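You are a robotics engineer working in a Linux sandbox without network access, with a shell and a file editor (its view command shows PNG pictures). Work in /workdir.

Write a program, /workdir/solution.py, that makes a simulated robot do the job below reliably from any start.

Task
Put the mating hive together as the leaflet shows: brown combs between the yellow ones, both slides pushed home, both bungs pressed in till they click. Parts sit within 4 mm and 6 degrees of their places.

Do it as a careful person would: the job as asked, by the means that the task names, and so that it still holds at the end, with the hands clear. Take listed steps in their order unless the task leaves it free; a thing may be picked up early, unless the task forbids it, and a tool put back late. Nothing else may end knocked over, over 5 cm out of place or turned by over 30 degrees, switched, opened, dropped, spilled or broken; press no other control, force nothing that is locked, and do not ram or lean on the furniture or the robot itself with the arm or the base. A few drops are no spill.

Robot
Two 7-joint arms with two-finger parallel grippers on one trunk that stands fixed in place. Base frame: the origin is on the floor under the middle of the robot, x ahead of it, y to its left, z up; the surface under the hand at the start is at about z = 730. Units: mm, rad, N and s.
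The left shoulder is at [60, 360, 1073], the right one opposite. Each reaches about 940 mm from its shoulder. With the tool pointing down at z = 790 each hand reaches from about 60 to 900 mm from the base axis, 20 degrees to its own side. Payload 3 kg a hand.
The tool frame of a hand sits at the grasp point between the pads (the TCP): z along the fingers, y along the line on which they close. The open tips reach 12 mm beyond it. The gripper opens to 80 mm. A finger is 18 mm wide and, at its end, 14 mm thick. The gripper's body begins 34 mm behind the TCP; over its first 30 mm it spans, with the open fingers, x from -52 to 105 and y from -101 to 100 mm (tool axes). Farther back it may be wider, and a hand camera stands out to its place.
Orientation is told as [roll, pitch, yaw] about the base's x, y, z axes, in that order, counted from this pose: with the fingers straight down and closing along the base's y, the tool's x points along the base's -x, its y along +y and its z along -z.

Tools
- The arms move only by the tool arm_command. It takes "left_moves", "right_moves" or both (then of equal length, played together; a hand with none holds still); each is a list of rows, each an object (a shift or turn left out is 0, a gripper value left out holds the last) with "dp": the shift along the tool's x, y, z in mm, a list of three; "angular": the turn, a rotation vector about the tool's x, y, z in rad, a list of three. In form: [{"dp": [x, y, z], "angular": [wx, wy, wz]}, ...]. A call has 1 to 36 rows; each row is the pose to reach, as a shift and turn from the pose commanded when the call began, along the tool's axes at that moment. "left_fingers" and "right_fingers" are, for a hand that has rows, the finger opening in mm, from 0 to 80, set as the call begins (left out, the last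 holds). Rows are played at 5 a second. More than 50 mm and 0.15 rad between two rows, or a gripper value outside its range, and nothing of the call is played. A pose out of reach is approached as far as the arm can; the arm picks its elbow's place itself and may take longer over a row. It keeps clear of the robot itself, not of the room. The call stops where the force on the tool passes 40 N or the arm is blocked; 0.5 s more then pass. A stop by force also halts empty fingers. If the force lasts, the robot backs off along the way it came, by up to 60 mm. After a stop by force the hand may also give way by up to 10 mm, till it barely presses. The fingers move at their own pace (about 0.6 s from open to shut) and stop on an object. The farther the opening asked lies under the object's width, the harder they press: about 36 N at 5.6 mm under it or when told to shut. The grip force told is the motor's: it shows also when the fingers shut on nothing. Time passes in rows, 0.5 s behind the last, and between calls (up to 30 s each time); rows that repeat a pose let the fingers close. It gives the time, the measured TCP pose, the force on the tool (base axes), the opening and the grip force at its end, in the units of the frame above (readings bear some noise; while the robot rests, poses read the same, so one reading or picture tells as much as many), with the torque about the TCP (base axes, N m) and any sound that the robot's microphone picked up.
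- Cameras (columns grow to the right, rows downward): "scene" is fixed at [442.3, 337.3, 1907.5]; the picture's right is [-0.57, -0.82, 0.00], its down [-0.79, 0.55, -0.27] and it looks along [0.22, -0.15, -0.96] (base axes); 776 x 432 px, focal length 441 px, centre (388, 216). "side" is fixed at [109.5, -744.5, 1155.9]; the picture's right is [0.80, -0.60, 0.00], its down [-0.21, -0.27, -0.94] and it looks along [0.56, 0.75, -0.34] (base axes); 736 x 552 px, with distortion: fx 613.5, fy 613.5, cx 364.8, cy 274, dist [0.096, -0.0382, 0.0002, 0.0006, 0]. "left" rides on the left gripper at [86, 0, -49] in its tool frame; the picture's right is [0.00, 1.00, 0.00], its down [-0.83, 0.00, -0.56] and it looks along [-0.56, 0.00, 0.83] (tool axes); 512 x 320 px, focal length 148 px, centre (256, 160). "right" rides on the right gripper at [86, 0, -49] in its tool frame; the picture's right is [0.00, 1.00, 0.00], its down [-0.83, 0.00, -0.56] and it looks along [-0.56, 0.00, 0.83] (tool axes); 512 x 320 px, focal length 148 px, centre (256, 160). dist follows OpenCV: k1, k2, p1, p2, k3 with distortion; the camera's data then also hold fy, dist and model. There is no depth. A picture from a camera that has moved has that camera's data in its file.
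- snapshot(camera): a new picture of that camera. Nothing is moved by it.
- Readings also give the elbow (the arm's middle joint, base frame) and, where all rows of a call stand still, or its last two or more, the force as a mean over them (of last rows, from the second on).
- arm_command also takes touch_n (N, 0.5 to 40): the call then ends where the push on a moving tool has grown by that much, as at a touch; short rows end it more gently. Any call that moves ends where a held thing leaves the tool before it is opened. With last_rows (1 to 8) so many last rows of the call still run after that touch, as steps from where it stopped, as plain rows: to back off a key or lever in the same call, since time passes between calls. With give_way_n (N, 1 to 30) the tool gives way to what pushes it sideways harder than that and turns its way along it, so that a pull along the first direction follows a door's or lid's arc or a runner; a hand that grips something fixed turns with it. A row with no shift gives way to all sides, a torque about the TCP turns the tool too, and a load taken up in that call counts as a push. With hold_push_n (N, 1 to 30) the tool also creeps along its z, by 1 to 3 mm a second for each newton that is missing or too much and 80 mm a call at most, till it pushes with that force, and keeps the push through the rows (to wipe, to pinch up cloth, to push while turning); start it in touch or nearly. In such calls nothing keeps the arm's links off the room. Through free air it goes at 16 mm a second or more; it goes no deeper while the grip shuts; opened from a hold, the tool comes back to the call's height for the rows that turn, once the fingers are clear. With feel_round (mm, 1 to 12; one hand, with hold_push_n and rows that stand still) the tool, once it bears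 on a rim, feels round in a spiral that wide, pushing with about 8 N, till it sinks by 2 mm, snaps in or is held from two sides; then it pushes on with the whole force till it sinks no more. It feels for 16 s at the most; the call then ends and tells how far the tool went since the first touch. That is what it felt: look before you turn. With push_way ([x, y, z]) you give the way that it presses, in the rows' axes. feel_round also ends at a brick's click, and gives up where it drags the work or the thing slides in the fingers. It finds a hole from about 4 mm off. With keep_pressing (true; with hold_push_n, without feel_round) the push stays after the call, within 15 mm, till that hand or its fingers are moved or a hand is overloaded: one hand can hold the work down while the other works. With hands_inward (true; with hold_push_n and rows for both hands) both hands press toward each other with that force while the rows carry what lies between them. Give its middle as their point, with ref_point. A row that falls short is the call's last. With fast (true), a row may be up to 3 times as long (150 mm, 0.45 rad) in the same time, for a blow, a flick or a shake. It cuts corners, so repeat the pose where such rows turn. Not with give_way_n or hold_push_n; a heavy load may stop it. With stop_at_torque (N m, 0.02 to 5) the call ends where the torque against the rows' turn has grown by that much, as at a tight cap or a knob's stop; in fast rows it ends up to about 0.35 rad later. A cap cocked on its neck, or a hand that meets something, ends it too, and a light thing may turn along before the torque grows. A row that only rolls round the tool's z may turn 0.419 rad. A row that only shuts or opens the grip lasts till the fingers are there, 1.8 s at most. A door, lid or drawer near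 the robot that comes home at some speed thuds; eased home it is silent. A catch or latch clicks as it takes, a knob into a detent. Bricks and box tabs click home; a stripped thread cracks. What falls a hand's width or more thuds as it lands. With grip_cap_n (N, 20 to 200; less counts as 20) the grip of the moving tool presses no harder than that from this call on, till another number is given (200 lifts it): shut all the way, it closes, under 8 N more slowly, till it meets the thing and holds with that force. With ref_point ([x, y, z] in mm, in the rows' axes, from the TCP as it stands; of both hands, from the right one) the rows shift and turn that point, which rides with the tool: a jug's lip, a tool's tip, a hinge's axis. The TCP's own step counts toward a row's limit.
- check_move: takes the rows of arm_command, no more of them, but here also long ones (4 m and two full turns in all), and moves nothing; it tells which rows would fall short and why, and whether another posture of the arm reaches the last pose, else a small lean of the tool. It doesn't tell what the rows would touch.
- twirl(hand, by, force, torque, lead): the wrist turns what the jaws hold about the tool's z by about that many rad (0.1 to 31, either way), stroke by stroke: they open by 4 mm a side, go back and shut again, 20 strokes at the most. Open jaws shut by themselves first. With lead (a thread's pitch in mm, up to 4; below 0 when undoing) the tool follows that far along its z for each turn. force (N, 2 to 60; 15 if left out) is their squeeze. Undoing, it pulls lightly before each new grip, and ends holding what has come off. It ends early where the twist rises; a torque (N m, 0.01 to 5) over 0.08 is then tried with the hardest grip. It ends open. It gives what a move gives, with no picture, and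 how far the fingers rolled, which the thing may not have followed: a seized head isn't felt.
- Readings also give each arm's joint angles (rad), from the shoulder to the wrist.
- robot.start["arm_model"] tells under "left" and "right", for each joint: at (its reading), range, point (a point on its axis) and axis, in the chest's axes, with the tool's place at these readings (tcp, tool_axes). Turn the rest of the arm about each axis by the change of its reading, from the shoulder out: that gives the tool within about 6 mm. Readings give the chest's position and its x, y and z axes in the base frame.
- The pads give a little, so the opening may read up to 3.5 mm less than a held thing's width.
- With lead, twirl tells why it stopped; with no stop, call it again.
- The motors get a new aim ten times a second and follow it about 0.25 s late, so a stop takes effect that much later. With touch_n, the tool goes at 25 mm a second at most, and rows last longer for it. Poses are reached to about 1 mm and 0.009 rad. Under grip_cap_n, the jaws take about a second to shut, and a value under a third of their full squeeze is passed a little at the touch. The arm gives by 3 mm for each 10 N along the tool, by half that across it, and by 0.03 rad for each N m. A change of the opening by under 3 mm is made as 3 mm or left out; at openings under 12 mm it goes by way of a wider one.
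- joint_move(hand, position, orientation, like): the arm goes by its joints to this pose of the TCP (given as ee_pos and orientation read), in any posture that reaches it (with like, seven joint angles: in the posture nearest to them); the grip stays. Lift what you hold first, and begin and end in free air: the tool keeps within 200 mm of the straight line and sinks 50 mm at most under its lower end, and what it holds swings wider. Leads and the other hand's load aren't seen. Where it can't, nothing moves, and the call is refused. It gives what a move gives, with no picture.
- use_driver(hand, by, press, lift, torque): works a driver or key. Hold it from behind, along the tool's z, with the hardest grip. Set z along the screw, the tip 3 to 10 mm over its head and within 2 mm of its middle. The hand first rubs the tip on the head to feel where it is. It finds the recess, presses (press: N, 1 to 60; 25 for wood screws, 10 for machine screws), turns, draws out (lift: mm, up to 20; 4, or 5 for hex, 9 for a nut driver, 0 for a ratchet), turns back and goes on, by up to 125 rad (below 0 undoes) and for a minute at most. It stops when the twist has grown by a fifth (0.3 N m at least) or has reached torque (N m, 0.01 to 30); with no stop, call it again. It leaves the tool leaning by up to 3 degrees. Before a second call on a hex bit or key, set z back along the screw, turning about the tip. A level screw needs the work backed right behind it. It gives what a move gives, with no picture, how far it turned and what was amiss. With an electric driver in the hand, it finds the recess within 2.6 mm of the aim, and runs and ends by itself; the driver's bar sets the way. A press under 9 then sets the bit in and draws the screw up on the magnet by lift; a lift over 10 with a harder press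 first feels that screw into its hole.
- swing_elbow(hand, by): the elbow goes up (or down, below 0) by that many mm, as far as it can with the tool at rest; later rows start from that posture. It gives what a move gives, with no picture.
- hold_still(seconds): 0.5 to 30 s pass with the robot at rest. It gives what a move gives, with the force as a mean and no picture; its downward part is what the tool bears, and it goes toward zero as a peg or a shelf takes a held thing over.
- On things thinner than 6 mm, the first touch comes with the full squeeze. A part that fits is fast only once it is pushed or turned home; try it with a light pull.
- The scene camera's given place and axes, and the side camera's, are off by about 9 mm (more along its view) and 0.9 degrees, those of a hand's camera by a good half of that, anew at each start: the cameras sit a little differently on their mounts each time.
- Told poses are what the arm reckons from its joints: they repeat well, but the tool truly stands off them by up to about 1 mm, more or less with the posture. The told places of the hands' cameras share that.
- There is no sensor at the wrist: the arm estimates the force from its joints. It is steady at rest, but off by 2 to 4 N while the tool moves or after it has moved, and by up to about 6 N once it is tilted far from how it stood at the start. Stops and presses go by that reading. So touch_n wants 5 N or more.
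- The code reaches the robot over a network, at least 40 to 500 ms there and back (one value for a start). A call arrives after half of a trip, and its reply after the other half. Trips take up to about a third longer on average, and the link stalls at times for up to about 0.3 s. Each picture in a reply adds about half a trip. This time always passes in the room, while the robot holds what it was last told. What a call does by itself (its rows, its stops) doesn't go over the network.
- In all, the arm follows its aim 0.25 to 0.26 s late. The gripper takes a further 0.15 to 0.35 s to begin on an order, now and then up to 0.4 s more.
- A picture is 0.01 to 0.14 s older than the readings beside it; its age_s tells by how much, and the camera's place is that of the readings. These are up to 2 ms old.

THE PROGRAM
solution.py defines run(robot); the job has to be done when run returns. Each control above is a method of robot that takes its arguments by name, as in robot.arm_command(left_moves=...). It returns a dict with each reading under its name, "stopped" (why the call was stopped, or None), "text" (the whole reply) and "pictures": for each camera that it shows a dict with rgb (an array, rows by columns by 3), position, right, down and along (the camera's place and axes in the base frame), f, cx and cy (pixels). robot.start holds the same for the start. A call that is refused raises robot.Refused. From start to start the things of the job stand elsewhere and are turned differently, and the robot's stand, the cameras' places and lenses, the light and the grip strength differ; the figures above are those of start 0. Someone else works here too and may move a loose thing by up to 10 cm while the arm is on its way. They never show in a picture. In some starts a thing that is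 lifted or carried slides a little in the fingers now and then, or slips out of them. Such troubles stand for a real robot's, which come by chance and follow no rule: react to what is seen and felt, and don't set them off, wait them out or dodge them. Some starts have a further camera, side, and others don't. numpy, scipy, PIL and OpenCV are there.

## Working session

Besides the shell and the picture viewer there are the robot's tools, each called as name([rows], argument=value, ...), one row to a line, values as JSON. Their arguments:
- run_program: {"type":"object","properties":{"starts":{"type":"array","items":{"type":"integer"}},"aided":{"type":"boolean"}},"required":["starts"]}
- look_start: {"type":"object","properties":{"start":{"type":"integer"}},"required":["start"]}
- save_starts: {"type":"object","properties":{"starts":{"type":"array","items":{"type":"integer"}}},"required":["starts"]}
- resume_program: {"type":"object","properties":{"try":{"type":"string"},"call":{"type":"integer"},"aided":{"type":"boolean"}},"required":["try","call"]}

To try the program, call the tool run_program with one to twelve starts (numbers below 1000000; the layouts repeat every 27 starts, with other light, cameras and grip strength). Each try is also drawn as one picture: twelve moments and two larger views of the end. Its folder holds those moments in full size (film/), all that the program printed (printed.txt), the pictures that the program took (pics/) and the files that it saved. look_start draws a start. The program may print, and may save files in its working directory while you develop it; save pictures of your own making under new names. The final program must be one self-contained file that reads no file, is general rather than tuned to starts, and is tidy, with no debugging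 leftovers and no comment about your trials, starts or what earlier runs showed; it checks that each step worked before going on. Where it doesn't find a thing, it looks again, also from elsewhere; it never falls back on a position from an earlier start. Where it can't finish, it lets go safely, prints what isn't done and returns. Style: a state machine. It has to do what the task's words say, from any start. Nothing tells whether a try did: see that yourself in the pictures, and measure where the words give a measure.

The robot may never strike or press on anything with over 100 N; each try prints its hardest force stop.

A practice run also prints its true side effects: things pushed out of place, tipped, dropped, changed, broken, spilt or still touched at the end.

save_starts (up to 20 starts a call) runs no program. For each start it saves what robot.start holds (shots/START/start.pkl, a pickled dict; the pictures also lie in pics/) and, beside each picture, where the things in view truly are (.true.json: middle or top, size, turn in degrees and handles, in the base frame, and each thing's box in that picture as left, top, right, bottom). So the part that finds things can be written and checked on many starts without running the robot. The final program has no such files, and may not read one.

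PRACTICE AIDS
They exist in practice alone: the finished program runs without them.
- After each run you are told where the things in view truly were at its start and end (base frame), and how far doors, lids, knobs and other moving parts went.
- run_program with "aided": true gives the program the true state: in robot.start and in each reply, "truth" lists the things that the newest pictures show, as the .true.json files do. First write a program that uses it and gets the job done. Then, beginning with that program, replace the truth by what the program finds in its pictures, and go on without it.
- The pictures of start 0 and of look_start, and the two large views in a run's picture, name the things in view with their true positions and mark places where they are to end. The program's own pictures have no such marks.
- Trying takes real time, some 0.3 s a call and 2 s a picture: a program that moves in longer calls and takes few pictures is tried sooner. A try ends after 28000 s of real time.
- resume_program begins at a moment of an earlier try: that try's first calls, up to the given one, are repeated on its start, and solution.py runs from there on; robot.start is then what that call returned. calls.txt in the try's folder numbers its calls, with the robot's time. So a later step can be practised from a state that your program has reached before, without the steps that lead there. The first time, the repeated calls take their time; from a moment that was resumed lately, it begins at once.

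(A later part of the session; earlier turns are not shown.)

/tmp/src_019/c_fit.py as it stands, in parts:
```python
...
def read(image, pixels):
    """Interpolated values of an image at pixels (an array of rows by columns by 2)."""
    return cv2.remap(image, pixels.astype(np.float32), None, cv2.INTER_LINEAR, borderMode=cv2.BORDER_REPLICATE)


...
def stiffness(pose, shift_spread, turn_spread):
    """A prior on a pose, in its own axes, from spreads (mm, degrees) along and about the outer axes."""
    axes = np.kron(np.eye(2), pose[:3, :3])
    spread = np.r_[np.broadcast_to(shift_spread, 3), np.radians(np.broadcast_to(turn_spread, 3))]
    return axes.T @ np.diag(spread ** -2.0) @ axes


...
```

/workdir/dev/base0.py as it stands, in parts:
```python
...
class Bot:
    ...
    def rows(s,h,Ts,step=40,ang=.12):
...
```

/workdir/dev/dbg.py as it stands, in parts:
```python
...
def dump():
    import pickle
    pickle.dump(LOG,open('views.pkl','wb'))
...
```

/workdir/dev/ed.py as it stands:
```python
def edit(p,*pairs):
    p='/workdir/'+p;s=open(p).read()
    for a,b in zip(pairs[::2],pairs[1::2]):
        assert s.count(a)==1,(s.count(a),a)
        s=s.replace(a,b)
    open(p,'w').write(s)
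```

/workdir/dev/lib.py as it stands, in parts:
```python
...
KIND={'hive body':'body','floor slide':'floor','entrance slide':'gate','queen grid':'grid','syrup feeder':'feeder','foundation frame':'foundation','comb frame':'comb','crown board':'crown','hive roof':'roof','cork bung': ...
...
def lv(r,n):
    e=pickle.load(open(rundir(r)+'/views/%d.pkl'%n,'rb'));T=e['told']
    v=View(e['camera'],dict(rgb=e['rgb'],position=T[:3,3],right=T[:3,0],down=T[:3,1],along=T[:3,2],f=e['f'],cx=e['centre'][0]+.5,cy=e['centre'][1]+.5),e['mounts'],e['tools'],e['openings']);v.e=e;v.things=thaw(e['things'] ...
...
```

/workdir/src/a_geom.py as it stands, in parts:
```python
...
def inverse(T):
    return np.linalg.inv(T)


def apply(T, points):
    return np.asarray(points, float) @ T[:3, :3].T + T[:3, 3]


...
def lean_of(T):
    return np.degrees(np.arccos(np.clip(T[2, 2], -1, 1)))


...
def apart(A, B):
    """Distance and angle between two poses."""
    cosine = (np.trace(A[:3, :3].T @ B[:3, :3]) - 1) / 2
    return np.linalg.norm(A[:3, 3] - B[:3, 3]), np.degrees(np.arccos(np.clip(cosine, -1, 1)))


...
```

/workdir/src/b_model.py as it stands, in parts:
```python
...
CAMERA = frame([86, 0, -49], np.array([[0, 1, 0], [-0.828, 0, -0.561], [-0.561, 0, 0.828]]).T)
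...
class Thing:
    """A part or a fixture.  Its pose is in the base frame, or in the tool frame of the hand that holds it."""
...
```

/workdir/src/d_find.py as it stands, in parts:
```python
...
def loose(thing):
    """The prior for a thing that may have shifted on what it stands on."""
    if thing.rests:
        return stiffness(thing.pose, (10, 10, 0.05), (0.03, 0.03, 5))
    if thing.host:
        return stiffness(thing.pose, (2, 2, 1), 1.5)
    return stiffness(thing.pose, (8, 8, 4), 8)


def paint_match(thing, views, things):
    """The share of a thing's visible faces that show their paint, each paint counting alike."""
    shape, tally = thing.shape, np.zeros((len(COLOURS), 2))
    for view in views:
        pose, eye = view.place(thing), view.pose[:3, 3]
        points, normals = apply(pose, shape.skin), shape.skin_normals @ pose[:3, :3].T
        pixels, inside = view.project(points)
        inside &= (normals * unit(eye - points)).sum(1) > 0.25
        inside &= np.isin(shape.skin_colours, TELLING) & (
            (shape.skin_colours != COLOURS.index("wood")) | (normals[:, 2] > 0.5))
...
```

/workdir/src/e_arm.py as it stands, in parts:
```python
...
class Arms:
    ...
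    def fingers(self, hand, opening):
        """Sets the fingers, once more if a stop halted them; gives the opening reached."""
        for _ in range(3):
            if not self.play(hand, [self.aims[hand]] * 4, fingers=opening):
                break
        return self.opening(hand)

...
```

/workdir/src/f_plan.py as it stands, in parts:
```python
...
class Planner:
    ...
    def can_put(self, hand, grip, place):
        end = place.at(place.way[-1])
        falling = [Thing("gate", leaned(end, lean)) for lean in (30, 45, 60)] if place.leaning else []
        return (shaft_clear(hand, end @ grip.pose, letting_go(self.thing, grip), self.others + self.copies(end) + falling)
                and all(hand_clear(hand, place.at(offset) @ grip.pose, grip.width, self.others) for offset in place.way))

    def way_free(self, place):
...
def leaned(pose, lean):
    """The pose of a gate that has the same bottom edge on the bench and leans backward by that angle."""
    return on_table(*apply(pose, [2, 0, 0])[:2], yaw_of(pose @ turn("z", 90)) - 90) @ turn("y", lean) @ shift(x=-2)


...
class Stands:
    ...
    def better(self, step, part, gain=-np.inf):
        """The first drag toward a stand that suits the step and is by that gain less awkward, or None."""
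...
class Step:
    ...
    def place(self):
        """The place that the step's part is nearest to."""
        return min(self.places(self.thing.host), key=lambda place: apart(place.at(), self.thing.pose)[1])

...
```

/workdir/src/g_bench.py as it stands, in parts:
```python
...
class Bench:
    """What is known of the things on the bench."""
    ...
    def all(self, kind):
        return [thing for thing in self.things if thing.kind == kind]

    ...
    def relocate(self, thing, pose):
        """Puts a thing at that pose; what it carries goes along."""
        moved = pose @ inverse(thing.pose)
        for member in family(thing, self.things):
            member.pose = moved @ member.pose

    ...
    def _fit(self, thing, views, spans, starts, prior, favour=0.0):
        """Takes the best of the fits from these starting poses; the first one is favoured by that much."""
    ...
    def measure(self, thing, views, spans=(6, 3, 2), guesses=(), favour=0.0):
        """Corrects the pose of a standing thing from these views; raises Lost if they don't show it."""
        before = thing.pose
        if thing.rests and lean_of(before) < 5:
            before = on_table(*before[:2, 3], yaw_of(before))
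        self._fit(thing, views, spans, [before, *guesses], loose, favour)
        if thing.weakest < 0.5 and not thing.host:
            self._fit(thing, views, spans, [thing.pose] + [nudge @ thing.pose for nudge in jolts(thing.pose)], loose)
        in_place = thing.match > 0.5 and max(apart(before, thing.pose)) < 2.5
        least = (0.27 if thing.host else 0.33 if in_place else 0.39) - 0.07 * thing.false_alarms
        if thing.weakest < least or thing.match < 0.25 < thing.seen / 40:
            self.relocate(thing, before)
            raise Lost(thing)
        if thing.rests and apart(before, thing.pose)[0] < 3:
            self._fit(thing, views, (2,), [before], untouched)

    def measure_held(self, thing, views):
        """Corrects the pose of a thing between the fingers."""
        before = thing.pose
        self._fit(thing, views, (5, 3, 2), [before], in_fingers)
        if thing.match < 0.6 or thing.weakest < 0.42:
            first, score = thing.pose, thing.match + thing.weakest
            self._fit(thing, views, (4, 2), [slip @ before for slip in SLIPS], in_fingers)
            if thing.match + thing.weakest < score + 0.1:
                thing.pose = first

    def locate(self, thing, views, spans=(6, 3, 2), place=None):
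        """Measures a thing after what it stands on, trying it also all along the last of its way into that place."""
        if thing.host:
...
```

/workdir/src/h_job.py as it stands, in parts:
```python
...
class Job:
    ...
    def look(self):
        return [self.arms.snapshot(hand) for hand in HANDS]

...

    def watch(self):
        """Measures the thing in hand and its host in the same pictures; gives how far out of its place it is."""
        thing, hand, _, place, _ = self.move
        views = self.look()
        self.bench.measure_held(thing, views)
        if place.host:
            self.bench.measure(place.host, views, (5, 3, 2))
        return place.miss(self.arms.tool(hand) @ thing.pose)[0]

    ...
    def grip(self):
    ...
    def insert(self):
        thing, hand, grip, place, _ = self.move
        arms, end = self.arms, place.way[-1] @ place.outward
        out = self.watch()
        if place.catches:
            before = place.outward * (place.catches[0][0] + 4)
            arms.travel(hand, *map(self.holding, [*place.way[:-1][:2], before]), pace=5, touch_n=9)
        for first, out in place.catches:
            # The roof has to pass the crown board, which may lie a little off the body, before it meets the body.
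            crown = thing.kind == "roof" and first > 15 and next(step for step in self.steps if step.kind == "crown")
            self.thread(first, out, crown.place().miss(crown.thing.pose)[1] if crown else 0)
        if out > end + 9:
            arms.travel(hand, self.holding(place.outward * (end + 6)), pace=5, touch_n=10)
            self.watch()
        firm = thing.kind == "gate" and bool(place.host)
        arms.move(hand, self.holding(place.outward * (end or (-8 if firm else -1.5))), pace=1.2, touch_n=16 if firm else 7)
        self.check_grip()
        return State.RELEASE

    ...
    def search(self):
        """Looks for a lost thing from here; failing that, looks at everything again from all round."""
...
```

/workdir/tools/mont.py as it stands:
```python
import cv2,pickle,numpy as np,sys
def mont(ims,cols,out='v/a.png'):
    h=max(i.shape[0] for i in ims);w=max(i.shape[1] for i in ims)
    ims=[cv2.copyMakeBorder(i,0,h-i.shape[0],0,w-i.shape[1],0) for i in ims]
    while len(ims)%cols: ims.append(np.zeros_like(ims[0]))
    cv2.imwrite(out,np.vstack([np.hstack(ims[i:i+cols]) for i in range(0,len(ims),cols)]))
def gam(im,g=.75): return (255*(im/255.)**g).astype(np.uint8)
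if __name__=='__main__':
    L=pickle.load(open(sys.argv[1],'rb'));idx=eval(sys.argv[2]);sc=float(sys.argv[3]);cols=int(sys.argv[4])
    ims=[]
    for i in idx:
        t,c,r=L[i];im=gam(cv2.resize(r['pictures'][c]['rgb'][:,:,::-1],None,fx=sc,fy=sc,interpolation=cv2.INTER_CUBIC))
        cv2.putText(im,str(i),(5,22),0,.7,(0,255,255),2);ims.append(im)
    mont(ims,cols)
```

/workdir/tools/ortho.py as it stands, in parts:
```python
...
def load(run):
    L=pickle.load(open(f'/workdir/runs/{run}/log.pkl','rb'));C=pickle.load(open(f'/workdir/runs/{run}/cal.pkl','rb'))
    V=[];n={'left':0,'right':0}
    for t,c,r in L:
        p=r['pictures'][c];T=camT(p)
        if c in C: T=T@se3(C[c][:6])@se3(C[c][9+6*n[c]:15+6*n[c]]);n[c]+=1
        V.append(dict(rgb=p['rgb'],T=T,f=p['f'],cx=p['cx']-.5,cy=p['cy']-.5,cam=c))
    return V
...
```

View /workdir/v/a.png

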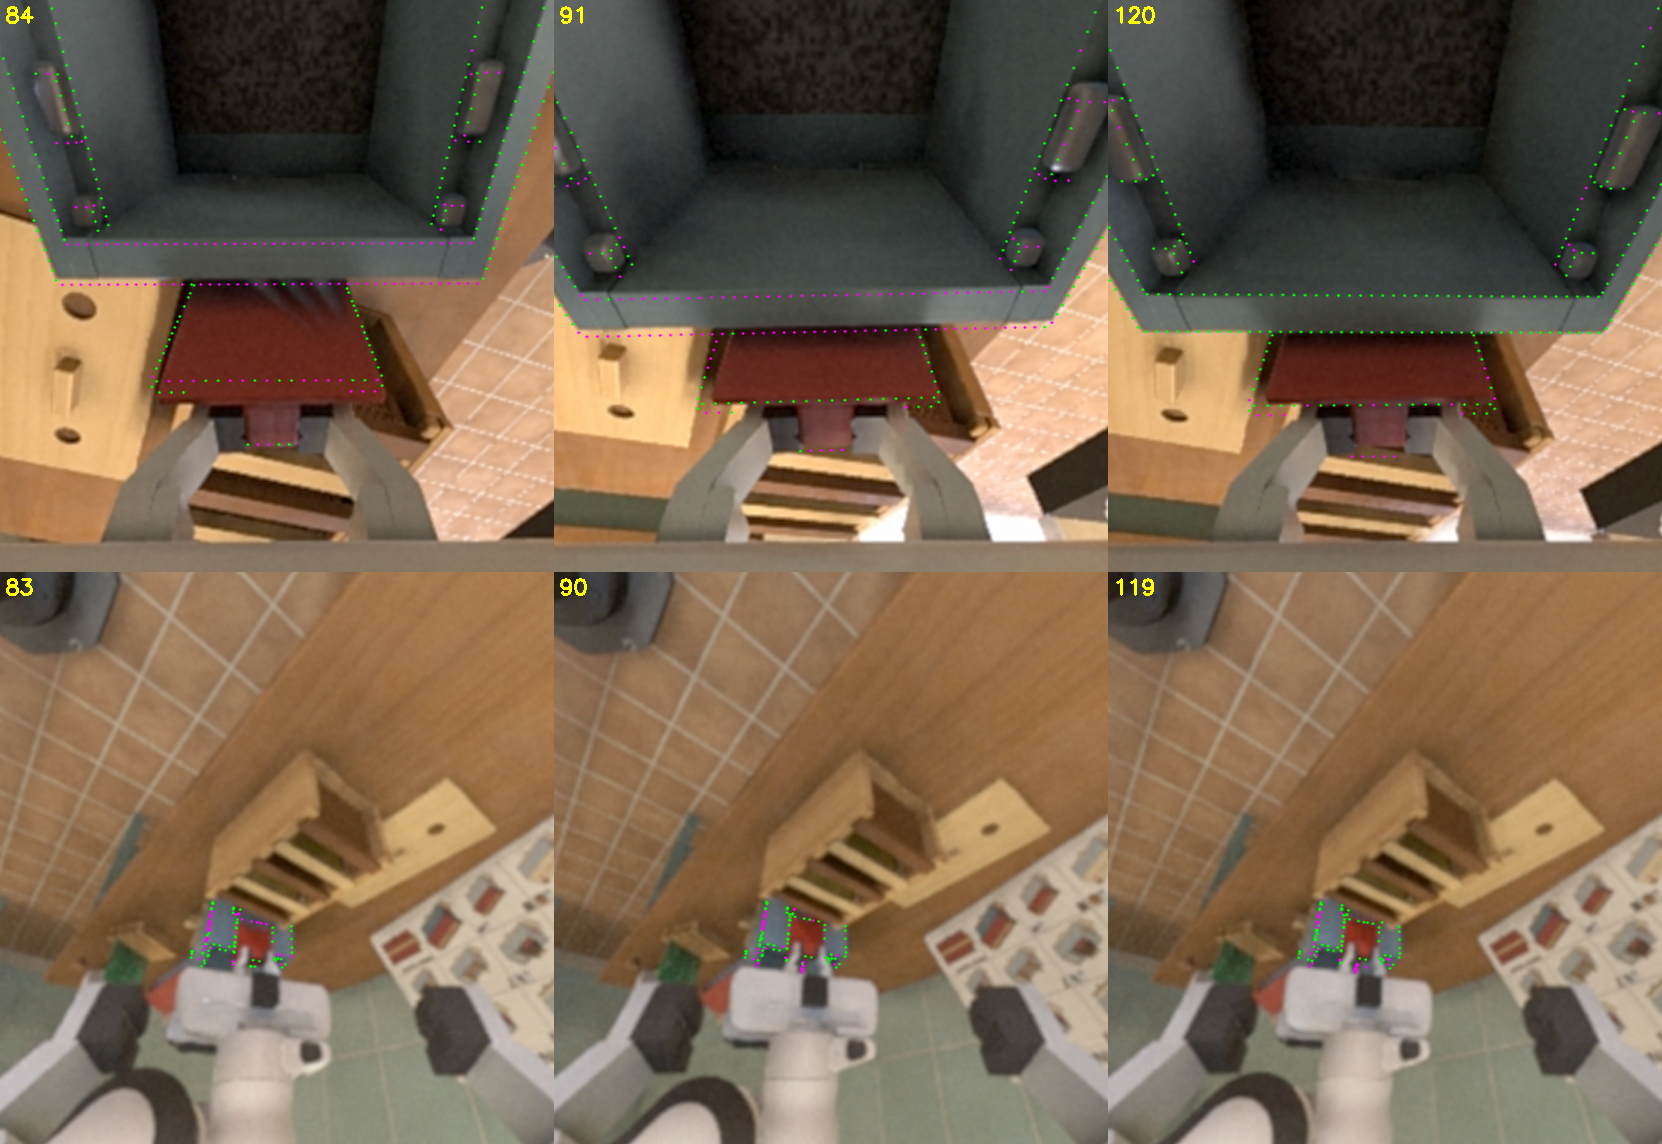

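```bash
cd /workdir && cat > dev/episodes.py <<'E'
# episodes of watches: (run, [[a,b],...], kind); one episode per grip
import re,glob,pickle
out=[]
for d in sorted(glob.glob('/workdir/runs/02[4678]*')+glob.glob('/workdir/runs/029*')+glob.glob('/workdir/runs/03*')):
    try:L=open(d+'/log.txt').read().splitlines()
    except: continue
    cur=None;first=False
    for l in L:
        if l.startswith('GRIP'): cur=None
        if l.startswith('INSERT'): first=True
        m=re.match(r'   see v\[(\d+), (\d+)\] (\w+)\(held\).*err',l)
        if m:
            if cur is None: cur=dict(run=d.split('/')[-1],kind=m[3],looks=[]);out.append(cur)
            cur['looks'].append((int(m[1]),int(m[2]),first));first=False
pickle.dump(out,open('/workdir/dev/episodes.pkl','wb'))
from collections import Counter
print(len(out),sum(len(e['looks']) for e in out),Counter(e['kind'] for e in out))
E
python dev/episodes.py
cat > dev/t_held.py <<'E'
exec(open('/workdir/dev/lib.py').read())
E=pickle.load(open('/workdir/dev/episodes.pkl','rb'));part=int(sys.argv[1]);rows=[]
def terr(t,v,truth,pose=None):
    m=apply(v.place(t),t.shape.middle);c=[u for u in truth if KIND.get(u['name'])==t.kind]
    if not c:return None
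    return min((m-u['centre'] for u in c),key=np.linalg.norm)
for ei,e in enumerate(E):
    if ei%2!=part: continue
    B=Bench();ref=None
    for k,(a,b,first) in enumerate(e['looks'][:6]):
        V=[lv(e['run'],a),lv(e['run'],b)];V[1].mounts=V[0].mounts
        B.things=V[0].things;t=B.held;truth=V[1].e['truth']
        if ref is None: ref=t.pose
        R={}
        for name,spans,prior in (('asis',None,None),('calm',(2,),lambda t:stiffness(t.pose,.4,.4)),('mid',(3,2),lambda t:stiffness(t.pose,(1,.8,1),(1,1,.8))),('free',(5,3,2),in_fingers)):
            t.pose=ref
            if spans: B._fit(t,V,spans,[ref],prior)
            R[name]=(t.match,t.weakest,t.seen,terr(t,V[0],truth),t.pose)
        rows.append((ei,k,e['run'],a,e['kind'],R))
        if k==0: ref=R['free'][4]
pickle.dump(rows,open('/tmp/held%d.pkl'%part,'wb'))
E
export OMP_NUM_THREADS=1; time (python dev/t_held.py 0 & python dev/t_held.py 1; wait)
```

```text
216 1090 Counter({'comb': 51, 'gate': 36, 'floor': 26, 'foundation': 23, 'grid': 22, 'bung': 19, 'feeder': 18, 'crown': 12, 'roof': 9})
real	0m29.137s
user	0m52.584s
sys	0m0.644s
```

```bash
cd /workdir && cat > dev/t_held2.py <<'E'
import pickle,numpy as np
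np.set_printoptions(suppress=True,precision=1,linewidth=200)
rows=sorted(pickle.load(open('/tmp/held0.pkl','rb'))+pickle.load(open('/tmp/held1.pkl','rb')),key=lambda r:r[:2])
rows=[r for r in rows if r[5]['free'][3] is not None]
bias=np.array([-.6,0,.3])
for kind in sorted({r[4] for r in rows}):
    for first in (1,0):
        S=[r for r in rows if r[4]==kind and (r[1]==0)==first]
        print(kind.ljust(10),'first' if first else 'later',len(S),' '.join('%s %s'%(n,np.percentile([np.linalg.norm(r[5][n][3]-bias) for r in S],[50,90,100])) for n in ('asis','calm','mid','free')))
print()
for r in rows:
    R=r[5];e=lambda n:np.linalg.norm(R[n][3]-bias)
    if r[1]==0 and max(e('free'),e('asis'))>3: print(r[2],r[3],r[4],'asis %.1f'%e('asis'),' '.join('%s m%.2f w%.2f e%.1f'%(n,*R[n][:2],e(n)) for n in ('calm','mid','free')),'n%d'%R['free'][2])
E
python dev/t_held2.py
```

```text
bung       first 19 asis [1.3 2.8 4.1] calm [1.2 2.4 4.1] mid [1.2 2.4 3.9] free [1.3 1.9 2.4]
bung       later 39 asis [1.3 4.8 5.2] calm [1.4 4.9 5.2] mid [1.4 4.8 5.2] free [1.3 4.  5.9]
comb       first 51 asis [1.6 2.8 4.1] calm [1.7 2.6 4.1] mid [1.9 2.4 3. ] free [2.  2.7 3.4]
comb       later 144 asis [2.1 2.9 3.7] calm [1.9 2.9 3.6] mid [1.8 2.6 4.1] free [1.7 2.5 4.9]
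crown      first 12 asis [1.1 2.  2.8] calm [1.2 2.5 3.6] mid [1.3 2.7 3.8] free [1.3 3.  3.8]
crown      later 27 asis [1.6 3.6 3.8] calm [1.3 3.5 4.2] mid [1.3 3.4 4.4] free [1.3 3.4 4.2]
feeder     first 18 asis [ 1.2  1.5 16.8] calm [ 1.2  1.8 16.5] mid [ 1.3  2.1 15.9] free [ 1.3  2.2 13.6]
feeder     later 55 asis [ 1.4  2.5 13.6] calm [ 1.5  2.4 13.9] mid [ 1.4  2.4 13.1] free [ 1.4  2.4 12.6]
floor      first 26 asis [1.8 3.  5.5] calm [1.4 2.7 5. ] mid [1.4 2.5 3.3] free [1.4 2.5 2.8]
floor      later 91 asis [1.8 2.8 5. ] calm [1.7 2.7 4.2] mid [1.5 2.4 3. ] free [1.4 2.4 3. ]
foundation first 23 asis [1.6 2.8 3.3] calm [1.6 2.7 3.2] mid [1.4 2.2 3.1] free [1.6 2.2 3. ]
foundation later 63 asis [1.9 2.8 4.5] calm [1.8 2.6 4. ] mid [1.7 2.1 3.3] free [1.5 2.3 3.1]
gate       first 36 asis [1.5 2.3 3.4] calm [1.4 2.2 3.6] mid [1.5 2.6 4. ] free [1.7 2.8 4.1]
gate       later 86 asis [ 1.8  2.9 25.4] calm [ 1.7  3.  25.4] mid [ 1.6  3.  25.3] free [ 1.7  3.3 25.5]
grid       first 22 asis [1.5 2.2 2.5] calm [1.4 2.1 2.4] mid [1.4 1.8 2.2] free [1.4 1.8 2. ]
grid       later 70 asis [1.3 1.9 2.3] calm [1.2 1.9 2.2] mid [1.2 1.9 2.8] free [1.4 2.1 3.6]
roof       first 9 asis [1.4 2.6 5.2] calm [1.3 2.5 5. ] mid [1.2 2.3 4.4] free [1.3 2.3 3.4]
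roof       later 42 asis [1.3 3.1 4.2] calm [1.4 2.9 4.2] mid [1.4 2.6 4.3] free [1.4 2.3 4.1]

024_start0 215 comb asis 4.1 calm m0.51 w0.47 e4.1 mid m0.62 w0.50 e2.1 free m0.74 w0.66 e1.1 n101
024_start13 102 gate asis 3.4 calm m0.78 w0.65 e3.3 mid m0.79 w0.65 e3.1 free m0.79 w0.65 e2.9 n82
024_start6 212 comb asis 2.7 calm m0.66 w0.57 e3.0 mid m0.75 w0.67 e3.0 free m0.75 w0.66 e3.0 n115
024_start9 81 gate asis 3.2 calm m0.77 w0.65 e3.6 mid m0.78 w0.66 e4.0 free m0.78 w0.66 e4.1 n85
024_start9 206 comb asis 3.3 calm m0.59 w0.54 e3.2 mid m0.73 w0.64 e2.3 free m0.74 w0.65 e2.3 n117
024_start9 231 comb asis 1.9 calm m0.69 w0.57 e1.9 mid m0.72 w0.60 e2.3 free m0.74 w0.66 e3.4 n111
026_start11 48 floor asis 3.7 calm m0.57 w0.45 e2.9 mid m0.65 w0.57 e1.5 free m0.72 w0.63 e1.2 n191
026_start17 543 bung asis 3.1 calm m0.32 w0.34 e3.0 mid m0.37 w0.38 e2.5 free m0.46 w0.44 e2.2 n27
026_start2 81 floor asis 5.5 calm m0.29 w0.20 e5.0 mid m0.64 w0.42 e3.3 free m0.74 w0.68 e0.5 n244
026_start3 256 gate asis 1.6 calm m0.78 w0.64 e2.2 mid m0.79 w0.65 e2.8 free m0.79 w0.65 e3.1 n78
026_start3 325 feeder asis 16.8 calm m0.19 w0.08 e16.5 mid m0.20 w0.12 e15.9 free m0.32 w0.20 e13.6 n352
026_start3 401 comb asis 1.4 calm m0.61 w0.49 e1.7 mid m0.66 w0.57 e2.4 free m0.67 w0.60 e3.1 n116
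027_start14 34 floor asis 3.2 calm m0.71 w0.56 e2.9 mid m0.71 w0.61 e2.3 free m0.74 w0.63 e2.1 n200
027_start5 200 comb asis 3.0 calm m0.70 w0.57 e3.0 mid m0.74 w0.66 e2.5 free m0.74 w0.66 e2.6 n104
028_start55 394 foundation asis 3.3 calm m0.66 w0.60 e3.2 mid m0.67 w0.62 e3.1 free m0.67 w0.63 e3.0 n113
028_start55 451 crown asis 2.0 calm m0.44 w0.22 e2.5 mid m0.47 w0.31 e2.8 free m0.49 w0.36 e3.0 n290
028_start55 577 roof asis 5.2 calm m0.50 w0.38 e5.0 mid m0.61 w0.51 e4.4 free m0.63 w0.52 e3.4 n328
028_start71 361 foundation asis 3.2 calm m0.69 w0.61 e3.0 mid m0.70 w0.61 e2.4 free m0.71 w0.61 e2.1 n115
028_start71 395 crown asis 2.8 calm m0.53 w0.43 e3.6 mid m0.53 w0.44 e3.8 free m0.53 w0.44 e3.8 n335
028_start75 383 bung asis 4.1 calm m0.37 w0.32 e4.1 mid m0.36 w0.30 e3.9 free m0.71 w0.58 e1.3 n32
```

```bash
cd /workdir && cat > dev/x7.py <<'E'
exec(open('/workdir/dev/lib.py').read())
E=pickle.load(open('/workdir/dev/episodes.pkl','rb'))
from collections import defaultdict
N=defaultdict(list)
for e in E:
    N[e['kind']].append(len(e['looks']))
    if e['kind']!='gate':continue
    v=lv(e['run'],e['looks'][0][0]);t=[t for t in v.things if t.hand and not t.host][0];G=inverse(t.pose);P=v.place(t)
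    if P[2,3]<790 or lean_of(P)>10: continue
    L=open('/workdir/runs/%s/log.txt'%e['run']).read()
    a,b,_=e['looks'][0];s=re.search(r'see v\[%d, %d\] gate.*'%(a,b),L)[0] if (re:=__import__('re')) else ''
    print(e['run'],a,t.hand,'cam',apply(G,[86,0,-49]).round(),'lean',round(180-lean_of(G)),len(e['looks']),s[s.index('m0'):])
for k in N:print(k,sorted(N[k]))
E
OMP_NUM_THREADS=1 python dev/x7.py
```

```text
024_start0 68 left cam [-115.    0.   95.] lean 15 4 m0.81 w0.67 n77 d[-0.7  0.5 -0.7] 1.9deg err[ 0.2 -0.7 -1.3] yaw-80/-81 tilt1
024_start13 102 left cam [-114.    0.   95.] lean 15 4 m0.79 w0.65 n82 d[-0.2 -0.7 -0.5] 1.6deg err[ 0.3 -2.4 -1.2] yaw-85/-85 tilt2
024_start6 67 left cam [-116.    0.   79.] lean 25 4 m0.81 w0.67 n92 d[-0.7  0.8 -0.3] 1.5deg err[-0.1 -0.2 -1. ] yaw-93/-94 tilt2
024_start9 81 left cam [-108.    0.   24.] lean 55 4 m0.78 w0.66 n85 d[-1.   0.5  0.6] 0.5deg err[ 1.1 -3.7 -0.7] yaw-79/-80 tilt1
026_start11 98 left cam [-114.    0.   41.] lean 45 4 m0.78 w0.67 n84 d[-0.5 -0.7  0.2] 0.4deg err[ 0.2 -1.1  0.3] yaw-85/-85 tilt0
026_start17 170 left cam [-113.    0.   40.] lean 45 4 m0.78 w0.66 n85 d[ 0.3 -0.5  0.3] 0.5deg err[ 0.  -0.8  0. ] yaw-79/-80 tilt0
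026_start17 397 left cam [-114.    0.   95.] lean 15 6 m0.79 w0.63 n83 d[-0.  -0.5  0.2] 0.3deg err[-0.   0.6 -0.6] yaw-94/-94 tilt2
026_start2 143 left cam [-117.    0.   78.] lean 25 4 m0.81 w0.68 n93 d[-1.1 -0.4 -0.4] 0.5deg err[-0. -2. -0.] yaw-89/-90 tilt2
026_start3 256 left cam [-118.    0.   58.] lean 35 4 m0.79 w0.65 n78 d[-1.2 -0.2  1.1] 0.5deg err[-0.1 -3.1  0.3] yaw-89/-90 tilt0
027_start12 130 left cam [-117.    0.   57.] lean 35 4 m0.80 w0.68 n79 d[-0.5 -0.9  0.9] 0.9deg err[-0.3 -0.8 -0.8] yaw-69/-70 tilt0
027_start14 146 left cam [-114.   -0.   41.] lean 45 4 m0.80 w0.66 n84 d[-0.5  0.2  0.8] 0.5deg err[ 0.8 -1.2 -0.2] yaw-89/-90 tilt0
027_start5 97 left cam [-117.    0.   58.] lean 35 4 m0.80 w0.67 n82 d[ 0.  -0.2  0.2] 2.0deg err[ 0.1 -1.9 -1. ] yaw-90/-90 tilt2
028_start55 109 left cam [-118.   -0.   78.] lean 25 8 m0.76 w0.64 n94 d[-1.   0.3  1.2] 1.5deg err[ 0.6  0.2 -1. ] yaw-95/-95 tilt1
028_start56 139 left cam [-114.    0.   96.] lean 15 4 m0.81 w0.67 n81 d[-0.6  0.3 -0.4] 1.3deg err[ 0.  -1.8 -0.7] yaw-89/-90 tilt1
028_start61 156 left cam [-108.    0.   25.] lean 55 4 m0.79 w0.65 n87 d[-1.8 -0.4  1. ] 0.6deg err[-0.4 -2.7 -0.3] yaw-89/-90 tilt0
028_start64 107 left cam [-117.    0.   78.] lean 25 5 m0.82 w0.68 n91 d[-1.4 -0.3  0.1] 1.5deg err[ 0.6 -0.2 -0.2] yaw-85/-85 tilt2
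028_start65 98 left cam [-114.   -0.   41.] lean 45 4 m0.78 w0.66 n83 d[-1.1  0.3  0.2] 0.4deg err[-0.1 -0.9 -1.2] yaw-89/-90 tilt0
028_start69 83 right cam [ 63.  -0. 127.] lean 5 14 m0.68 w0.52 n60 d[ 3.7 -0.6 -0.2] 9.9deg err[ 1.9 -3.6  0.3] yaw-70/-70 tilt8
028_start71 160 left cam [-107.   -0.   25.] lean 55 4 m0.79 w0.64 n80 d[-0.5 -0.6  1.1] 0.4deg err[-1.1 -0.4 -0.8] yaw-95/-95 tilt0
028_start72 68 left cam [-108.    0.   24.] lean 55 4 m0.79 w0.66 n86 d[-0.2 -0.4  1.4] 0.3deg err[ 0.1 -0.5 -0.3] yaw-91/-91 tilt0
028_start75 136 left cam [-35.   0. 165.] lean 70 4 m0.80 w0.62 n59 d[-0.9 -0.1  0.6] 1.1deg err[ 0.5 -0.7 -1. ] yaw-84/-85 tilt0
floor [1, 2, 4, 4, 4, 4, 4, 4, 4, 4, 4, 4, 4, 4, 4, 5, 5, 5, 5, 6, 6, 6, 7, 9, 11, 13]
gate [1, 1, 2, 2, 2, 2, 2, 2, 2, 2, 2, 2, 2, 2, 4, 4, 4, 4, 4, 4, 4, 4, 4, 4, 4, 4, 4, 4, 4, 4, 4, 5, 5, 6, 8, 14]
grid [4, 4, 4, 4, 4, 4, 4, 4, 4, 4, 4, 4, 4, 4, 4, 4, 4, 4, 4, 4, 6, 29]
feeder [4, 4, 4, 4, 4, 4, 4, 4, 4, 4, 4, 4, 4, 4, 4, 4, 4, 5]
comb [3, 3, 3, 3, 3, 3, 3, 3, 3, 3, 3, 3, 3, 3, 3, 3, 3, 3, 3, 3, 3, 3, 4, 4, 4, 4, 4, 4, 4, 4, 4, 4, 4, 4, 4, 4, 4, 4, 4, 4, 4, 4, 5, 5, 5, 5, 5, 7, 8, 11, 85]
foundation [3, 3, 3, 3, 3, 3, 3, 3, 3, 4, 4, 4, 4, 4, 4, 4, 4, 4, 4, 4, 5, 5, 5]
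crown [3, 3, 3, 3, 3, 3, 3, 3, 3, 3, 4, 5]
bung [1, 2, 3, 3, 3, 3, 3, 3, 3, 3, 3, 3, 3, 3, 3, 3, 3, 4, 8]
roof [5, 5, 5, 7, 10, 12, 17, 43, 66]
```

```bash
cd /workdir && python - <<'E'
import pickle,re
E=pickle.load(open('dev/episodes.pkl','rb'))
for e in E:
    if e['kind'] in('roof',) or len(e['looks'])>8: print(e['run'],e['kind'],e['looks'][0][0],len(e['looks']))
E
dev/lg 028_start55 575 70 | grep -v "2r {touch" | cut -c1-150 | head -60
```

```text
024_start13 floor 34 11
027_start14 floor 34 13
027_start14 roof 476 5
027_start5 roof 466 7
028_start55 grid 161 29
028_start55 comb 346 11
028_start55 roof 577 17
028_start56 roof 516 5
028_start64 comb 206 85
028_start69 gate 83 14
028_start71 roof 498 12
028_start72 roof 448 5
028_start75 floor 34 9
028_start75 roof 468 43
028_start75 roof 630 66
028_start75 roof 870 10
INSERT [roof] #576 916s cpu87
   see v[577, 578] roof(held) m0.63 w0.52 n327 d[1.7 0.8 0. ] 1.0deg err[-1.   3.3  0.8] yaw-80/100 tilt0
   see v[577, 578] body m0.62 w0.52 n90 d[ 0.  -0.   0.1] 0.1deg err[1.  0.1 0.5] yaw-80/-80 tilt0
     #579 919s r 9r {touch_n: 9} [770.8, 10.2, 951.8] F[-1.1, -1.8, -2.9] op18.0  
   see v[581, 582] roof(held) m0.69 w0.61 n315 d[ 1.   0.7 -1.5] 0.9deg err[-1.9  1.9  0.7] yaw-80/100 tilt1
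   see v[581, 582] body m0.59 w0.53 n91 d[-2.7  2.4 -0. ] 0.1deg err[-1.7  2.5  0.5] yaw-80/-80 tilt0
     #583 922s r 3r {touch_n: 9} [769.4, 13.6, 950.9] F[-0.1, -1.1, -3.5] op18.0  
   see v[584, 585] roof(held) m0.69 w0.62 n318 d[0.4 0.1 0.3] 0.1deg err[-1.6  1.4  0.6] yaw-80/100 tilt0
   see v[584, 585] body m0.57 w0.52 n77 d[ 0.  0. -0.] 0.0deg err[-1.7  2.5  0.5] yaw-80/-80 tilt0
     #586 925s r 10r {touch_n: 8} [769.9, 14.0, 942.6] F[-0.2, -0.6, -2.9] op18.0  
   see v[587, 588] roof(held) m0.68 w0.60 n302 d[-0.7 -0.1  0.2] 0.3deg err[-2.2  2.6  0.3] yaw-80/100 tilt0
   see v[587, 588] body m0.65 w0.51 n80 d[ 7.1 -7.8  0. ] 0.6deg err[ 5.4 -5.3  0.5] yaw-81/-80 tilt0
     #589 928s r 6r {touch_n: 9} [776.3, 5.5, 943.1] F[-1.6, -0.1, -3.3] op18.0  
   see v[590, 591] roof(held) m0.67 w0.58 n298 d[-0.1  0.1  0.3] 0.1deg err[-2.   3.3  0.6] yaw-80/99 tilt0
   see v[590, 591] body m0.61 w0.52 n79 d[-5.7  4.2  0. ] 0.5deg err[-0.3 -1.   0.5] yaw-80/-80 tilt0
     #592 931s r 4r {touch_n: 9} [770.6, 9.6, 944.2] F[-0.3, -1.3, -3.8] op18.0  
   see v[593, 594] roof(held) m0.68 w0.60 n300 d[-0.2  0.  -0.2] 0.1deg err[-2.7  3.5  0.9] yaw-80/99 tilt0
   see v[593, 594] body m0.64 w0.51 n79 d[ 5.5 -4.8 -0. ] 0.7deg err[ 5.2 -5.8  0.5] yaw-81/-80 tilt0
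     #595 934s r 4r {touch_n: 9} [776.4, 5.0, 943.3] F[-1.8, -0.6, -3.4] op18.0  
   see v[596, 597] roof(held) m0.67 w0.57 n300 d[-0.1 -0.  -0.3] 0.2deg err[-2.   3.   0.3] yaw-81/99 tilt0
   see v[596, 597] body m0.50 w0.47 n64 d[ 0.   0.1 -0. ] 0.1deg err[ 5.2 -5.7  0.5] yaw-81/-80 tilt0
     #598 937s r 10r {touch_n: 8} [776.3, 4.2, 939.9] F[-2.1, -1.8, -2.7] op18.0 [stopped in row 9 (right hand): TOUCH] 
     #599 939s r 4r  [776.2, 4.8, 942.5] F[-1.7, -1.2, -3.9] op18.0  
   see v[600, 601] roof(held) m0.66 w0.57 n301 d[-0.1 -0.   0.2] 0.2deg err[-2.1  3.   0.4] yaw-81/99 tilt0
   see v[600, 601] body m0.57 w0.50 n76 d[-4.2  4.1  0. ] 0.0deg err[ 1.1 -1.7  0.5] yaw-81/-80 tilt0
     #602 941s r 4r {touch_n: 9} [772.5, 9.0, 943.0] F[-0.4, -1.4, -3.1] op18.0  
   see v[603, 604] roof(held) m0.66 w0.59 n304 d[ 0.   0.2 -0. ] 0.0deg err[-2.2  3.3  0.9] yaw-80/99 tilt0
   see v[603, 604] body m0.65 w0.51 n79 d[ 4.1 -3.4  0. ] 0.2deg err[ 5.1 -5.1  0.5] yaw-80/-80 tilt0
     #605 943s r 4r {touch_n: 9} [776.4, 5.8, 943.3] F[-1.7, -0.6, -2.3] op18.0  
   see v[606, 607] roof(held) m0.68 w0.59 n298 d[ 0.2 -0.2  0.2] 0.1deg err[-1.9  2.7  1. ] yaw-80/99 tilt0
   see v[606, 607] body m0.53 w0.48 n65 d[-0.  0. -0.] 0.0deg err[ 5.1 -5.   0.5] yaw-81/-80 tilt0
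     #608 947s r 10r {touch_n: 8} [776.6, 5.8, 939.9] F[-1.0, -1.1, -0.9] op18.0 [stopped in row 10 (right hand): TOUCH] 
     #609 949s r 5r  [776.5, 6.1, 942.7] F[-1.0, -0.8, -3.1] op18.0  
   see v[610, 611] roof(held) m0.67 w0.59 n301 d[-0.1 -0.2 -0.1] 0.1deg err[-1.6  3.1  0.5] yaw-80/99 tilt0
   see v[610, 611] body m0.57 w0.50 n70 d[-3.   2.8  0. ] 0.2deg err[ 2.1 -2.3  0.5] yaw-81/-80 tilt0
     #612 951s r 3r {touch_n: 9} [773.7, 6.2, 943.2] F[-0.9, -1.0, -2.9] op18.0  
   see v[613, 614] roof(held) m0.67 w0.59 n301 d[-0.7  0.5  0. ] 0.1deg err[-2.2  2.9  1.1] yaw-81/99 tilt0
   see v[613, 614] body m0.57 w0.51 n63 d[-0. -0. -0.] 0.0deg err[ 2.  -2.3  0.5] yaw-81/-80 tilt0
     #615 954s r 10r {touch_n: 8} [774.2, 5.7, 939.2] F[0.1, -0.9, -2.0] op18.0 [stopped in row 10 (right hand): TOUCH] 
     #616 956s r 5r  [774.4, 5.7, 941.7] F[0.1, -0.9, -3.3] op18.0  
   see v[617, 618] roof(held) m0.67 w0.59 n298 d[ 0.7 -0.3  0.2] 0.1deg err[-2.2  2.9  0.3] yaw-81/99 tilt0
   see v[617, 618] body m0.64 w0.50 n82 d[ 4.1 -3.6  0. ] 0.1deg err[ 6.1 -5.9  0.5] yaw-81/-80 tilt0
     #619 958s r 3r {touch_n: 9} [777.1, 6.0, 944.2] F[-0.4, -0.8, -3.9] op18.0  
   see v[620, 621] roof(held) m0.68 w0.59 n299 d[ 0.2 -0.1  0. ] 0.1deg err[-2.2  2.9  0.8] yaw-81/99 tilt0
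   see v[620, 621] body m0.57 w0.50 n76 d[-3.6  3.1 -0. ] 0.1deg err[ 2.5 -2.8  0.5] yaw-81/-80 tilt0
     #622 960s r 3r {touch_n: 9} [773.8, 9.3, 943.9] F[-0.3, -0.9, -3.9] op18.0  
   see v[623, 624] roof(held) m0.67 w0.58 n302 d[-0.3  0.4 -0. ] 0.0deg err[-1.9  3.4  0.5] yaw-81/99 tilt0
   see v[623, 624] body m0.65 w0.51 n79 d[ 2.8 -2.1  0. ] 0.1deg err[ 5.3 -4.9  0.5] yaw-81/-80 tilt0
     #625 962s r 3r {touch_n: 9} [776.3, 7.0, 943.2] F[-1.4, -0.3, -4.0] op18.0  
   see v[626, 627] roof(held) m0.67 w0.58 n302 d[-0.  -0.4 -0.2] 0.0deg err[-2.   3.1  1. ] yaw-81/99 tilt0
   see v[626, 627] body m0.64 w0.52 n81 d[-5.8  3.9  0. ] 0.9deg err[-0.6 -0.9  0.5] yaw-80/-80 tilt0
     #628 967s r 14r {touch_n: 8} [769.8, 11.0, 934.4] F[-2.0, 0.1, -3.1] op17.9  
   see v[629, 630] roof(held) m0.68 w0.59 n305 d[-0.3  0.   0.2] 0.8deg err[-2.7  2.4  0.1] yaw-80/99 tilt1
   see v[629, 630] body m0.65 w0.50 n79 d[ 6.4 -5.   0. ] 1.0deg err[ 5.9 -5.9  0.5] yaw-81/-80 tilt0
     #631 971s r 15r {touch_n: 7} [773.0, 9.0, 930.2] F[-1.6, -0.2, -2.5] op17.9 [stopped in row 10 (right hand): TOUCH] 
RELEASE [roof] #631 971s cpu97
     #632 973s r 4r {fingers: 42.0} [773.1, 8.8, 930.7] F[-1.1, -0.6, -0.6] op41.8  
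     #633 975s r 7r  [771.6, 8.3, 975.8] F[-1.2, -1.5, -1.7] op41.8  
CHECK [roof] #633 975s cpu97
   see v[634, 635] body m0.57 w0.51 n73 d[-3.3  3.6 -0. ] 0.4deg err[ 1.5 -2.4  0.5] yaw-81/-80 tilt0
```

```bash
cd /workdir && cat > /tmp/e.py <<'E'
exec(open('/workdir/dev/ed.py').read())
edit('src/g_bench.py',
'''        if thing.rests and apart(before, thing.pose)[0] < 3:
            self._fit(thing, views, (2,), [before], untouched)

    def measure_held(self, thing, views):
        """Corrects the pose of a thing between the fingers."""
''','''        if thing.rests:
            self._has_stayed(thing, views, before, untouched)

    def _has_stayed(self, thing, views, before, prior):
        """Gives up a new fit for one close to the pose before, unless the new one is clearly better."""
        pose, match, weakest = thing.pose, thing.match, thing.weakest
        self._fit(thing, views, (2,), [before], prior)
        if (match - thing.match) / 2 + weakest - thing.weakest < 0.1:
            return True
        self.relocate(thing, pose)
        thing.match, thing.weakest = match, weakest
        return False

    def measure_held(self, thing, views, known=False):
        """Corrects the pose of a thing between the fingers; one that is known is changed only if it has slid."""
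''',
'''            if thing.match + thing.weakest < score + 0.1:
                thing.pose = first
''','''            if thing.match + thing.weakest < score + 0.1:
                self._fit(thing, views, (2,), [first], in_fingers)
        if known and self._has_stayed(thing, views, before, lambda _: stiffness(before, 0.5, 0.5)):
            self.relocate(thing, before)
''')
edit('src/h_job.py',
'''    def watch(self):
        """Measures the thing in hand and its host in the same pictures; gives how far out of its place it is."""
        thing, hand, _, place, _ = self.move
        views = self.look()
        self.bench.measure_held(thing, views)''',
'''    def watch(self, known=True):
        """Measures the thing in hand and its host in the same pictures; gives how far out of its place it is."""
        thing, hand, _, place, _ = self.move
        views = self.look()
        self.bench.measure_held(thing, views, known)''',
'''        out = self.watch()
        if place.catches:''','''        out = self.watch(known=False)
        if place.catches:''')
edit('src/f_plan.py',
'''        falling = [Thing("gate", leaned(end, lean)) for lean in (30, 45, 60)] if place.leaning else []
''','''        falling = [Thing("gate", leaned(end, lean)) for lean in (30, 45, 60)] if place.leaning else []
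        if self.thing.kind == "gate" and place.host and place.host.kind == "body" and (grip.pose @ CAMERA)[0, 3] > 0:
            return False  # The wall would hide the gate from the hand's camera.
''')
E
python /tmp/e.py
cat > dev/t_watch.py <<'E'
# replays the watches with the present estimator: error of held thing relative to its host
exec(open('/workdir/dev/lib.py').read())
E=pickle.load(open('/workdir/dev/episodes.pkl','rb'));part=int(sys.argv[1]);rows=[]
def terr(t,v,truth):
    m=apply(v.place(t),t.shape.middle);c=[u for u in truth if KIND.get(u['name'])==t.kind]
    return min((m-u['centre'] for u in c),key=np.linalg.norm) if c else np.full(3,np.nan)
for ei,e in enumerate(E):
    if ei%2!=part or len(e['looks'])<3: continue
    B=None
    for k,(a,b,first) in enumerate(e['looks'][:14]):
        V=[lv(e['run'],a),lv(e['run'],b)];V[1].mounts=V[0].mounts;truth=V[1].e['truth']
        if B is None:B=Bench();B.things=V[0].things;t=B.held;host=B.all('crown' if t.kind=='bung' else 'body')[0]
        p=t.pose,host.pose
        B.measure_held(t,V,not first)
        try:B.measure(host,V,(5,3,2))
        except Lost:print('LOST',e['run'],a)
        rows.append((e['run'],a,k,t.kind,terr(t,V[0],truth),terr(host,V[0],truth),apart(p[0],t.pose),apart(p[1],host.pose)))
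pickle.dump(rows,open('/tmp/watch%d.pkl'%part,'wb'))
E
cat > dev/t_watch2.py <<'E'
import pickle,numpy as np
np.set_printoptions(suppress=True,precision=1,linewidth=200)
rows=sorted(pickle.load(open('/tmp/watch0.pkl','rb'))+pickle.load(open('/tmp/watch1.pkl','rb')),key=lambda r:r[:2])
rel=lambda r:np.linalg.norm((r[4]-r[5])[:2])
for kind in sorted({r[3] for r in rows}):
    S=[rel(r) for r in rows if r[3]==kind and r[2]>0];print(kind.ljust(10),len(S),np.nanpercentile(S,[50,90,100]))
seen=set()
for r in rows:
    if (rel(r)>3.7 or r[2]>0 and (r[6][0]>2 or r[7][0]>2.5)) and (r[0],r[3],round(rel(r))) not in seen: seen.add((r[0],r[3],round(rel(r))));print(r[0],r[1],r[2],r[3],r[4],r[5],np.array(r[6]),np.array(r[7]))
E
export OMP_NUM_THREADS=1; time (python dev/t_watch.py 0 & python dev/t_watch.py 1; wait); python dev/t_watch2.py
```

```text
LOST 026_start17 543
LOST 026_start17 564
LOST 026_start17 568
LOST 026_start17 571
LOST 026_start17 574
LOST 026_start17 595
LOST 026_start17 599
LOST 026_start17 602
LOST 028_start55 86
LOST 028_start55 294
LOST 028_start55 374
LOST 026_start3 325
LOST 026_start3 346
LOST 026_start3 350
LOST 026_start3 353
LOST 026_start3 356
bung       40 [ 0.9 11.5 12.4]
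comb       160 [1.7 2.7 4.1]
crown      27 [1.3 1.9 2.1]
feeder     55 [ 1.3  2.  40.2]
floor      106 [1.1 2.6 4. ]
foundation 63 [1.1 1.9 2.5]
gate       84 [ 1.1  5.6 13.2]
grid       78 [0.9 1.4 6.6]
roof       77 [ 1.1 10.1 11.5]
024_start0 78 3 gate [  1.6 -10.8  -1.3] [ 0.5 -0.5  0.5] [20.1 15.2] [0.1 0. ]
024_start13 47 4 floor [ 1.2 -0.6  0.9] [ 1.3 -1.   0.5] [1.2 2. ] [7.9 0.1]
024_start13 53 6 floor [ 1.3 -0.3  0.8] [ 0.7 -0.6  0.5] [0. 0.] [8.4 0.1]
024_start13 205 2 comb [-0.8 -0.4 -1.4] [ 0.4 -2.7  0.4] [4.4 3. ] [0.4 0. ]
024_start9 132 3 grid [1.2 0.7 0.8] [0.3 0.9 0.4] [2.1 1.8] [0.5 0. ]
026_start17 86 3 floor [-0.1  0.5 -1.3] [-1.1 -3.4  0.5] [0. 0.] [2.8 2.8]
026_start17 319 2 comb [2.2 0.5 0.6] [-0.2  0.1  0.7] [2.8 0.6] [0.2 0. ]
026_start17 413 5 gate [-0.2  1.3 -3.1] [-0.7 -0.2  0.5] [2.8 1.2] [0.2 0. ]
026_start17 564 1 bung [-0.6 -0.5 -1.7] [ 1.2 10.9  0.6] [3.  2.6] [0. 0.]
026_start17 568 2 bung [-0.6 -0.4 -1.9] [ 1.2 10.9  0.6] [0. 0.] [0. 0.]
026_start2 350 1 foundation [ 1.5 -0.8  0.7] [-0.7 -0.6  0.5] [3.8 1.6] [0.3 0.1]
026_start3 95 3 floor [ 1.1  0.7 -0.6] [0.5 0.5 0.5] [0. 0.] [2.5 0.2]
026_start3 201 2 gate [  3.9   6.4 -24. ] [-0.6  0.3  0.5] [1.4 0.3] [0.1 0. ]
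026_start3 213 4 gate [ 6.7 11.7  8.7] [-0.   0.4  0.5] [5.4 5.1] [0.5 0.1]
026_start3 266 3 gate [ 0.  -4.3  1.9] [-0.1 -2.5  0.6] [7.6 7.7] [0.2 0. ]
026_start3 325 0 feeder [0.  2.6 9.6] [ -4.6 -38.6   0.5] [17.5 10.1] [0.1 0.1]
026_start3 346 1 feeder [ 0.7  0.4 -0.5] [ -4.6 -38.6   0.5] [10.6  2.4] [0. 0.]
026_start3 350 2 feeder [-0.1  0.9 -1.5] [ -4.6 -38.6   0.5] [0. 0.] [0. 0.]
027_start12 38 1 floor [-0.8 -0.4 -0.5] [-0.5 -1.3  0.5] [2.4 4.3] [0.4 0. ]
027_start14 53 6 floor [-0.6  0.6 -0.4] [ 0.4 -0.6  0.5] [3.3 3.2] [9.8 1.2]
027_start14 56 7 floor [ 0.7 -0.  -0.4] [ 0.4 -0.6  0.5] [2.3 0.5] [0. 0.]
027_start5 271 3 comb [-0.   0.4  0.5] [-1.6 -1.2  0.4] [2.3 1.4] [0.4 0. ]
028_start55 350 1 comb [ 1.9  0.9 -0.4] [1.6 0.3 0.4] [2.5 2. ] [1.  0.2]
028_start55 365 6 comb [ 1.2  0.5 -1. ] [1.1 3.3 0.4] [0.4 0.5] [3.8 0.1]
028_start55 398 1 foundation [ 0.  -0.1  2.6] [2.3 1.  0.4] [2.9 1.6] [0.2 0.1]
028_start55 455 1 crown [-0.9  0.7 -0.1] [0.3 0.3 0.5] [3.4 0.6] [0.3 0.1]
028_start55 577 0 roof [-1.   3.3  0.8] [1.  0.1 0.5] [2.3 1. ] [0.1 0.1]
028_start55 590 4 roof [-1.8  2.8  1.2] [ 4.7 -4.6  0.5] [0. 0.] [6.1 0.4]
028_start55 596 6 roof [-1.8  2.2  0.4] [ 4.6 -4.6  0.5] [0. 0.] [0.  0.1]
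028_start55 613 11 roof [-1.5  1.4  1.3] [ 4.4 -4.5  0.5] [0. 0.] [0.1 0. ]
028_start56 149 3 gate [ 0.   0.7 -0.5] [ 0.4 -1.4  0.5] [2.9 0.8] [0.1 0.1]
028_start64 120 4 gate [-0.4 -0.3 -3.8] [ 0.1 -0.3  0.5] [2.8 1.6] [0.1 0. ]
028_start64 213 2 comb [ 2.   1.2 -1. ] [ 0.2 -0.8  0.4] [3.2 0.9] [0.2 0. ]
028_start64 220 4 comb [ 1.7  0.6 -0.8] [ 0.2 -1.   0.4] [4.6 1.7] [0.1 0. ]
028_start64 243 11 comb [ 4.6  1.5 -1.5] [ 0.9 -0.2  0.4] [0. 0.] [0.6 0.2]
028_start65 234 3 grid [ 4.9 -0.2 -0.4] [0.1 0.6 0.4] [9.7 4.5] [0.6 0. ]
028_start69 87 1 gate [ 2.5 -6.   2.8] [-1.4 -1.9  0.4] [3.4 0.6] [0.3 0. ]
028_start69 97 4 gate [ 2.9 -4.6  3.8] [-1.4 -1.8  0.5] [0. 0.] [0.1 0. ]
028_start71 210 3 grid [ 5.9 -0.3 -1.1] [-0.7 -0.3  0.4] [6.9 1.9] [0.2 0.1]
028_start75 50 5 floor [ 0.1 -0.7  0.3] [ 0.1 -1.2  0.5] [1.3 0.4] [5.2 0.8]
028_start75 59 8 floor [ 0.3 -0.4 -0.5] [-0.5 -0.5  0.5] [0. 0.] [2.7 0.2]
028_start75 499 8 roof [-0.9  0.5  0.4] [-0.6  0.8  0.5] [2.4 2.1] [0.1 0. ]
028_start75 630 0 roof [-1.1  0.2 -0.1] [ 7.  -7.3  0.5] [2.  0.3] [0.1 0.1]
028_start75 640 3 roof [-0.5 -0.3  0.4] [ 6.7 -7.2  0.5] [0. 0.] [0.2 0. ]
028_start75 670 12 roof [-0.9  0.1  0.4] [ 5.1 -7.   0.5] [0. 0.] [0.1 0. ]
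real	2m41.395s
user	4m56.705s
sys	0m0.663s
```

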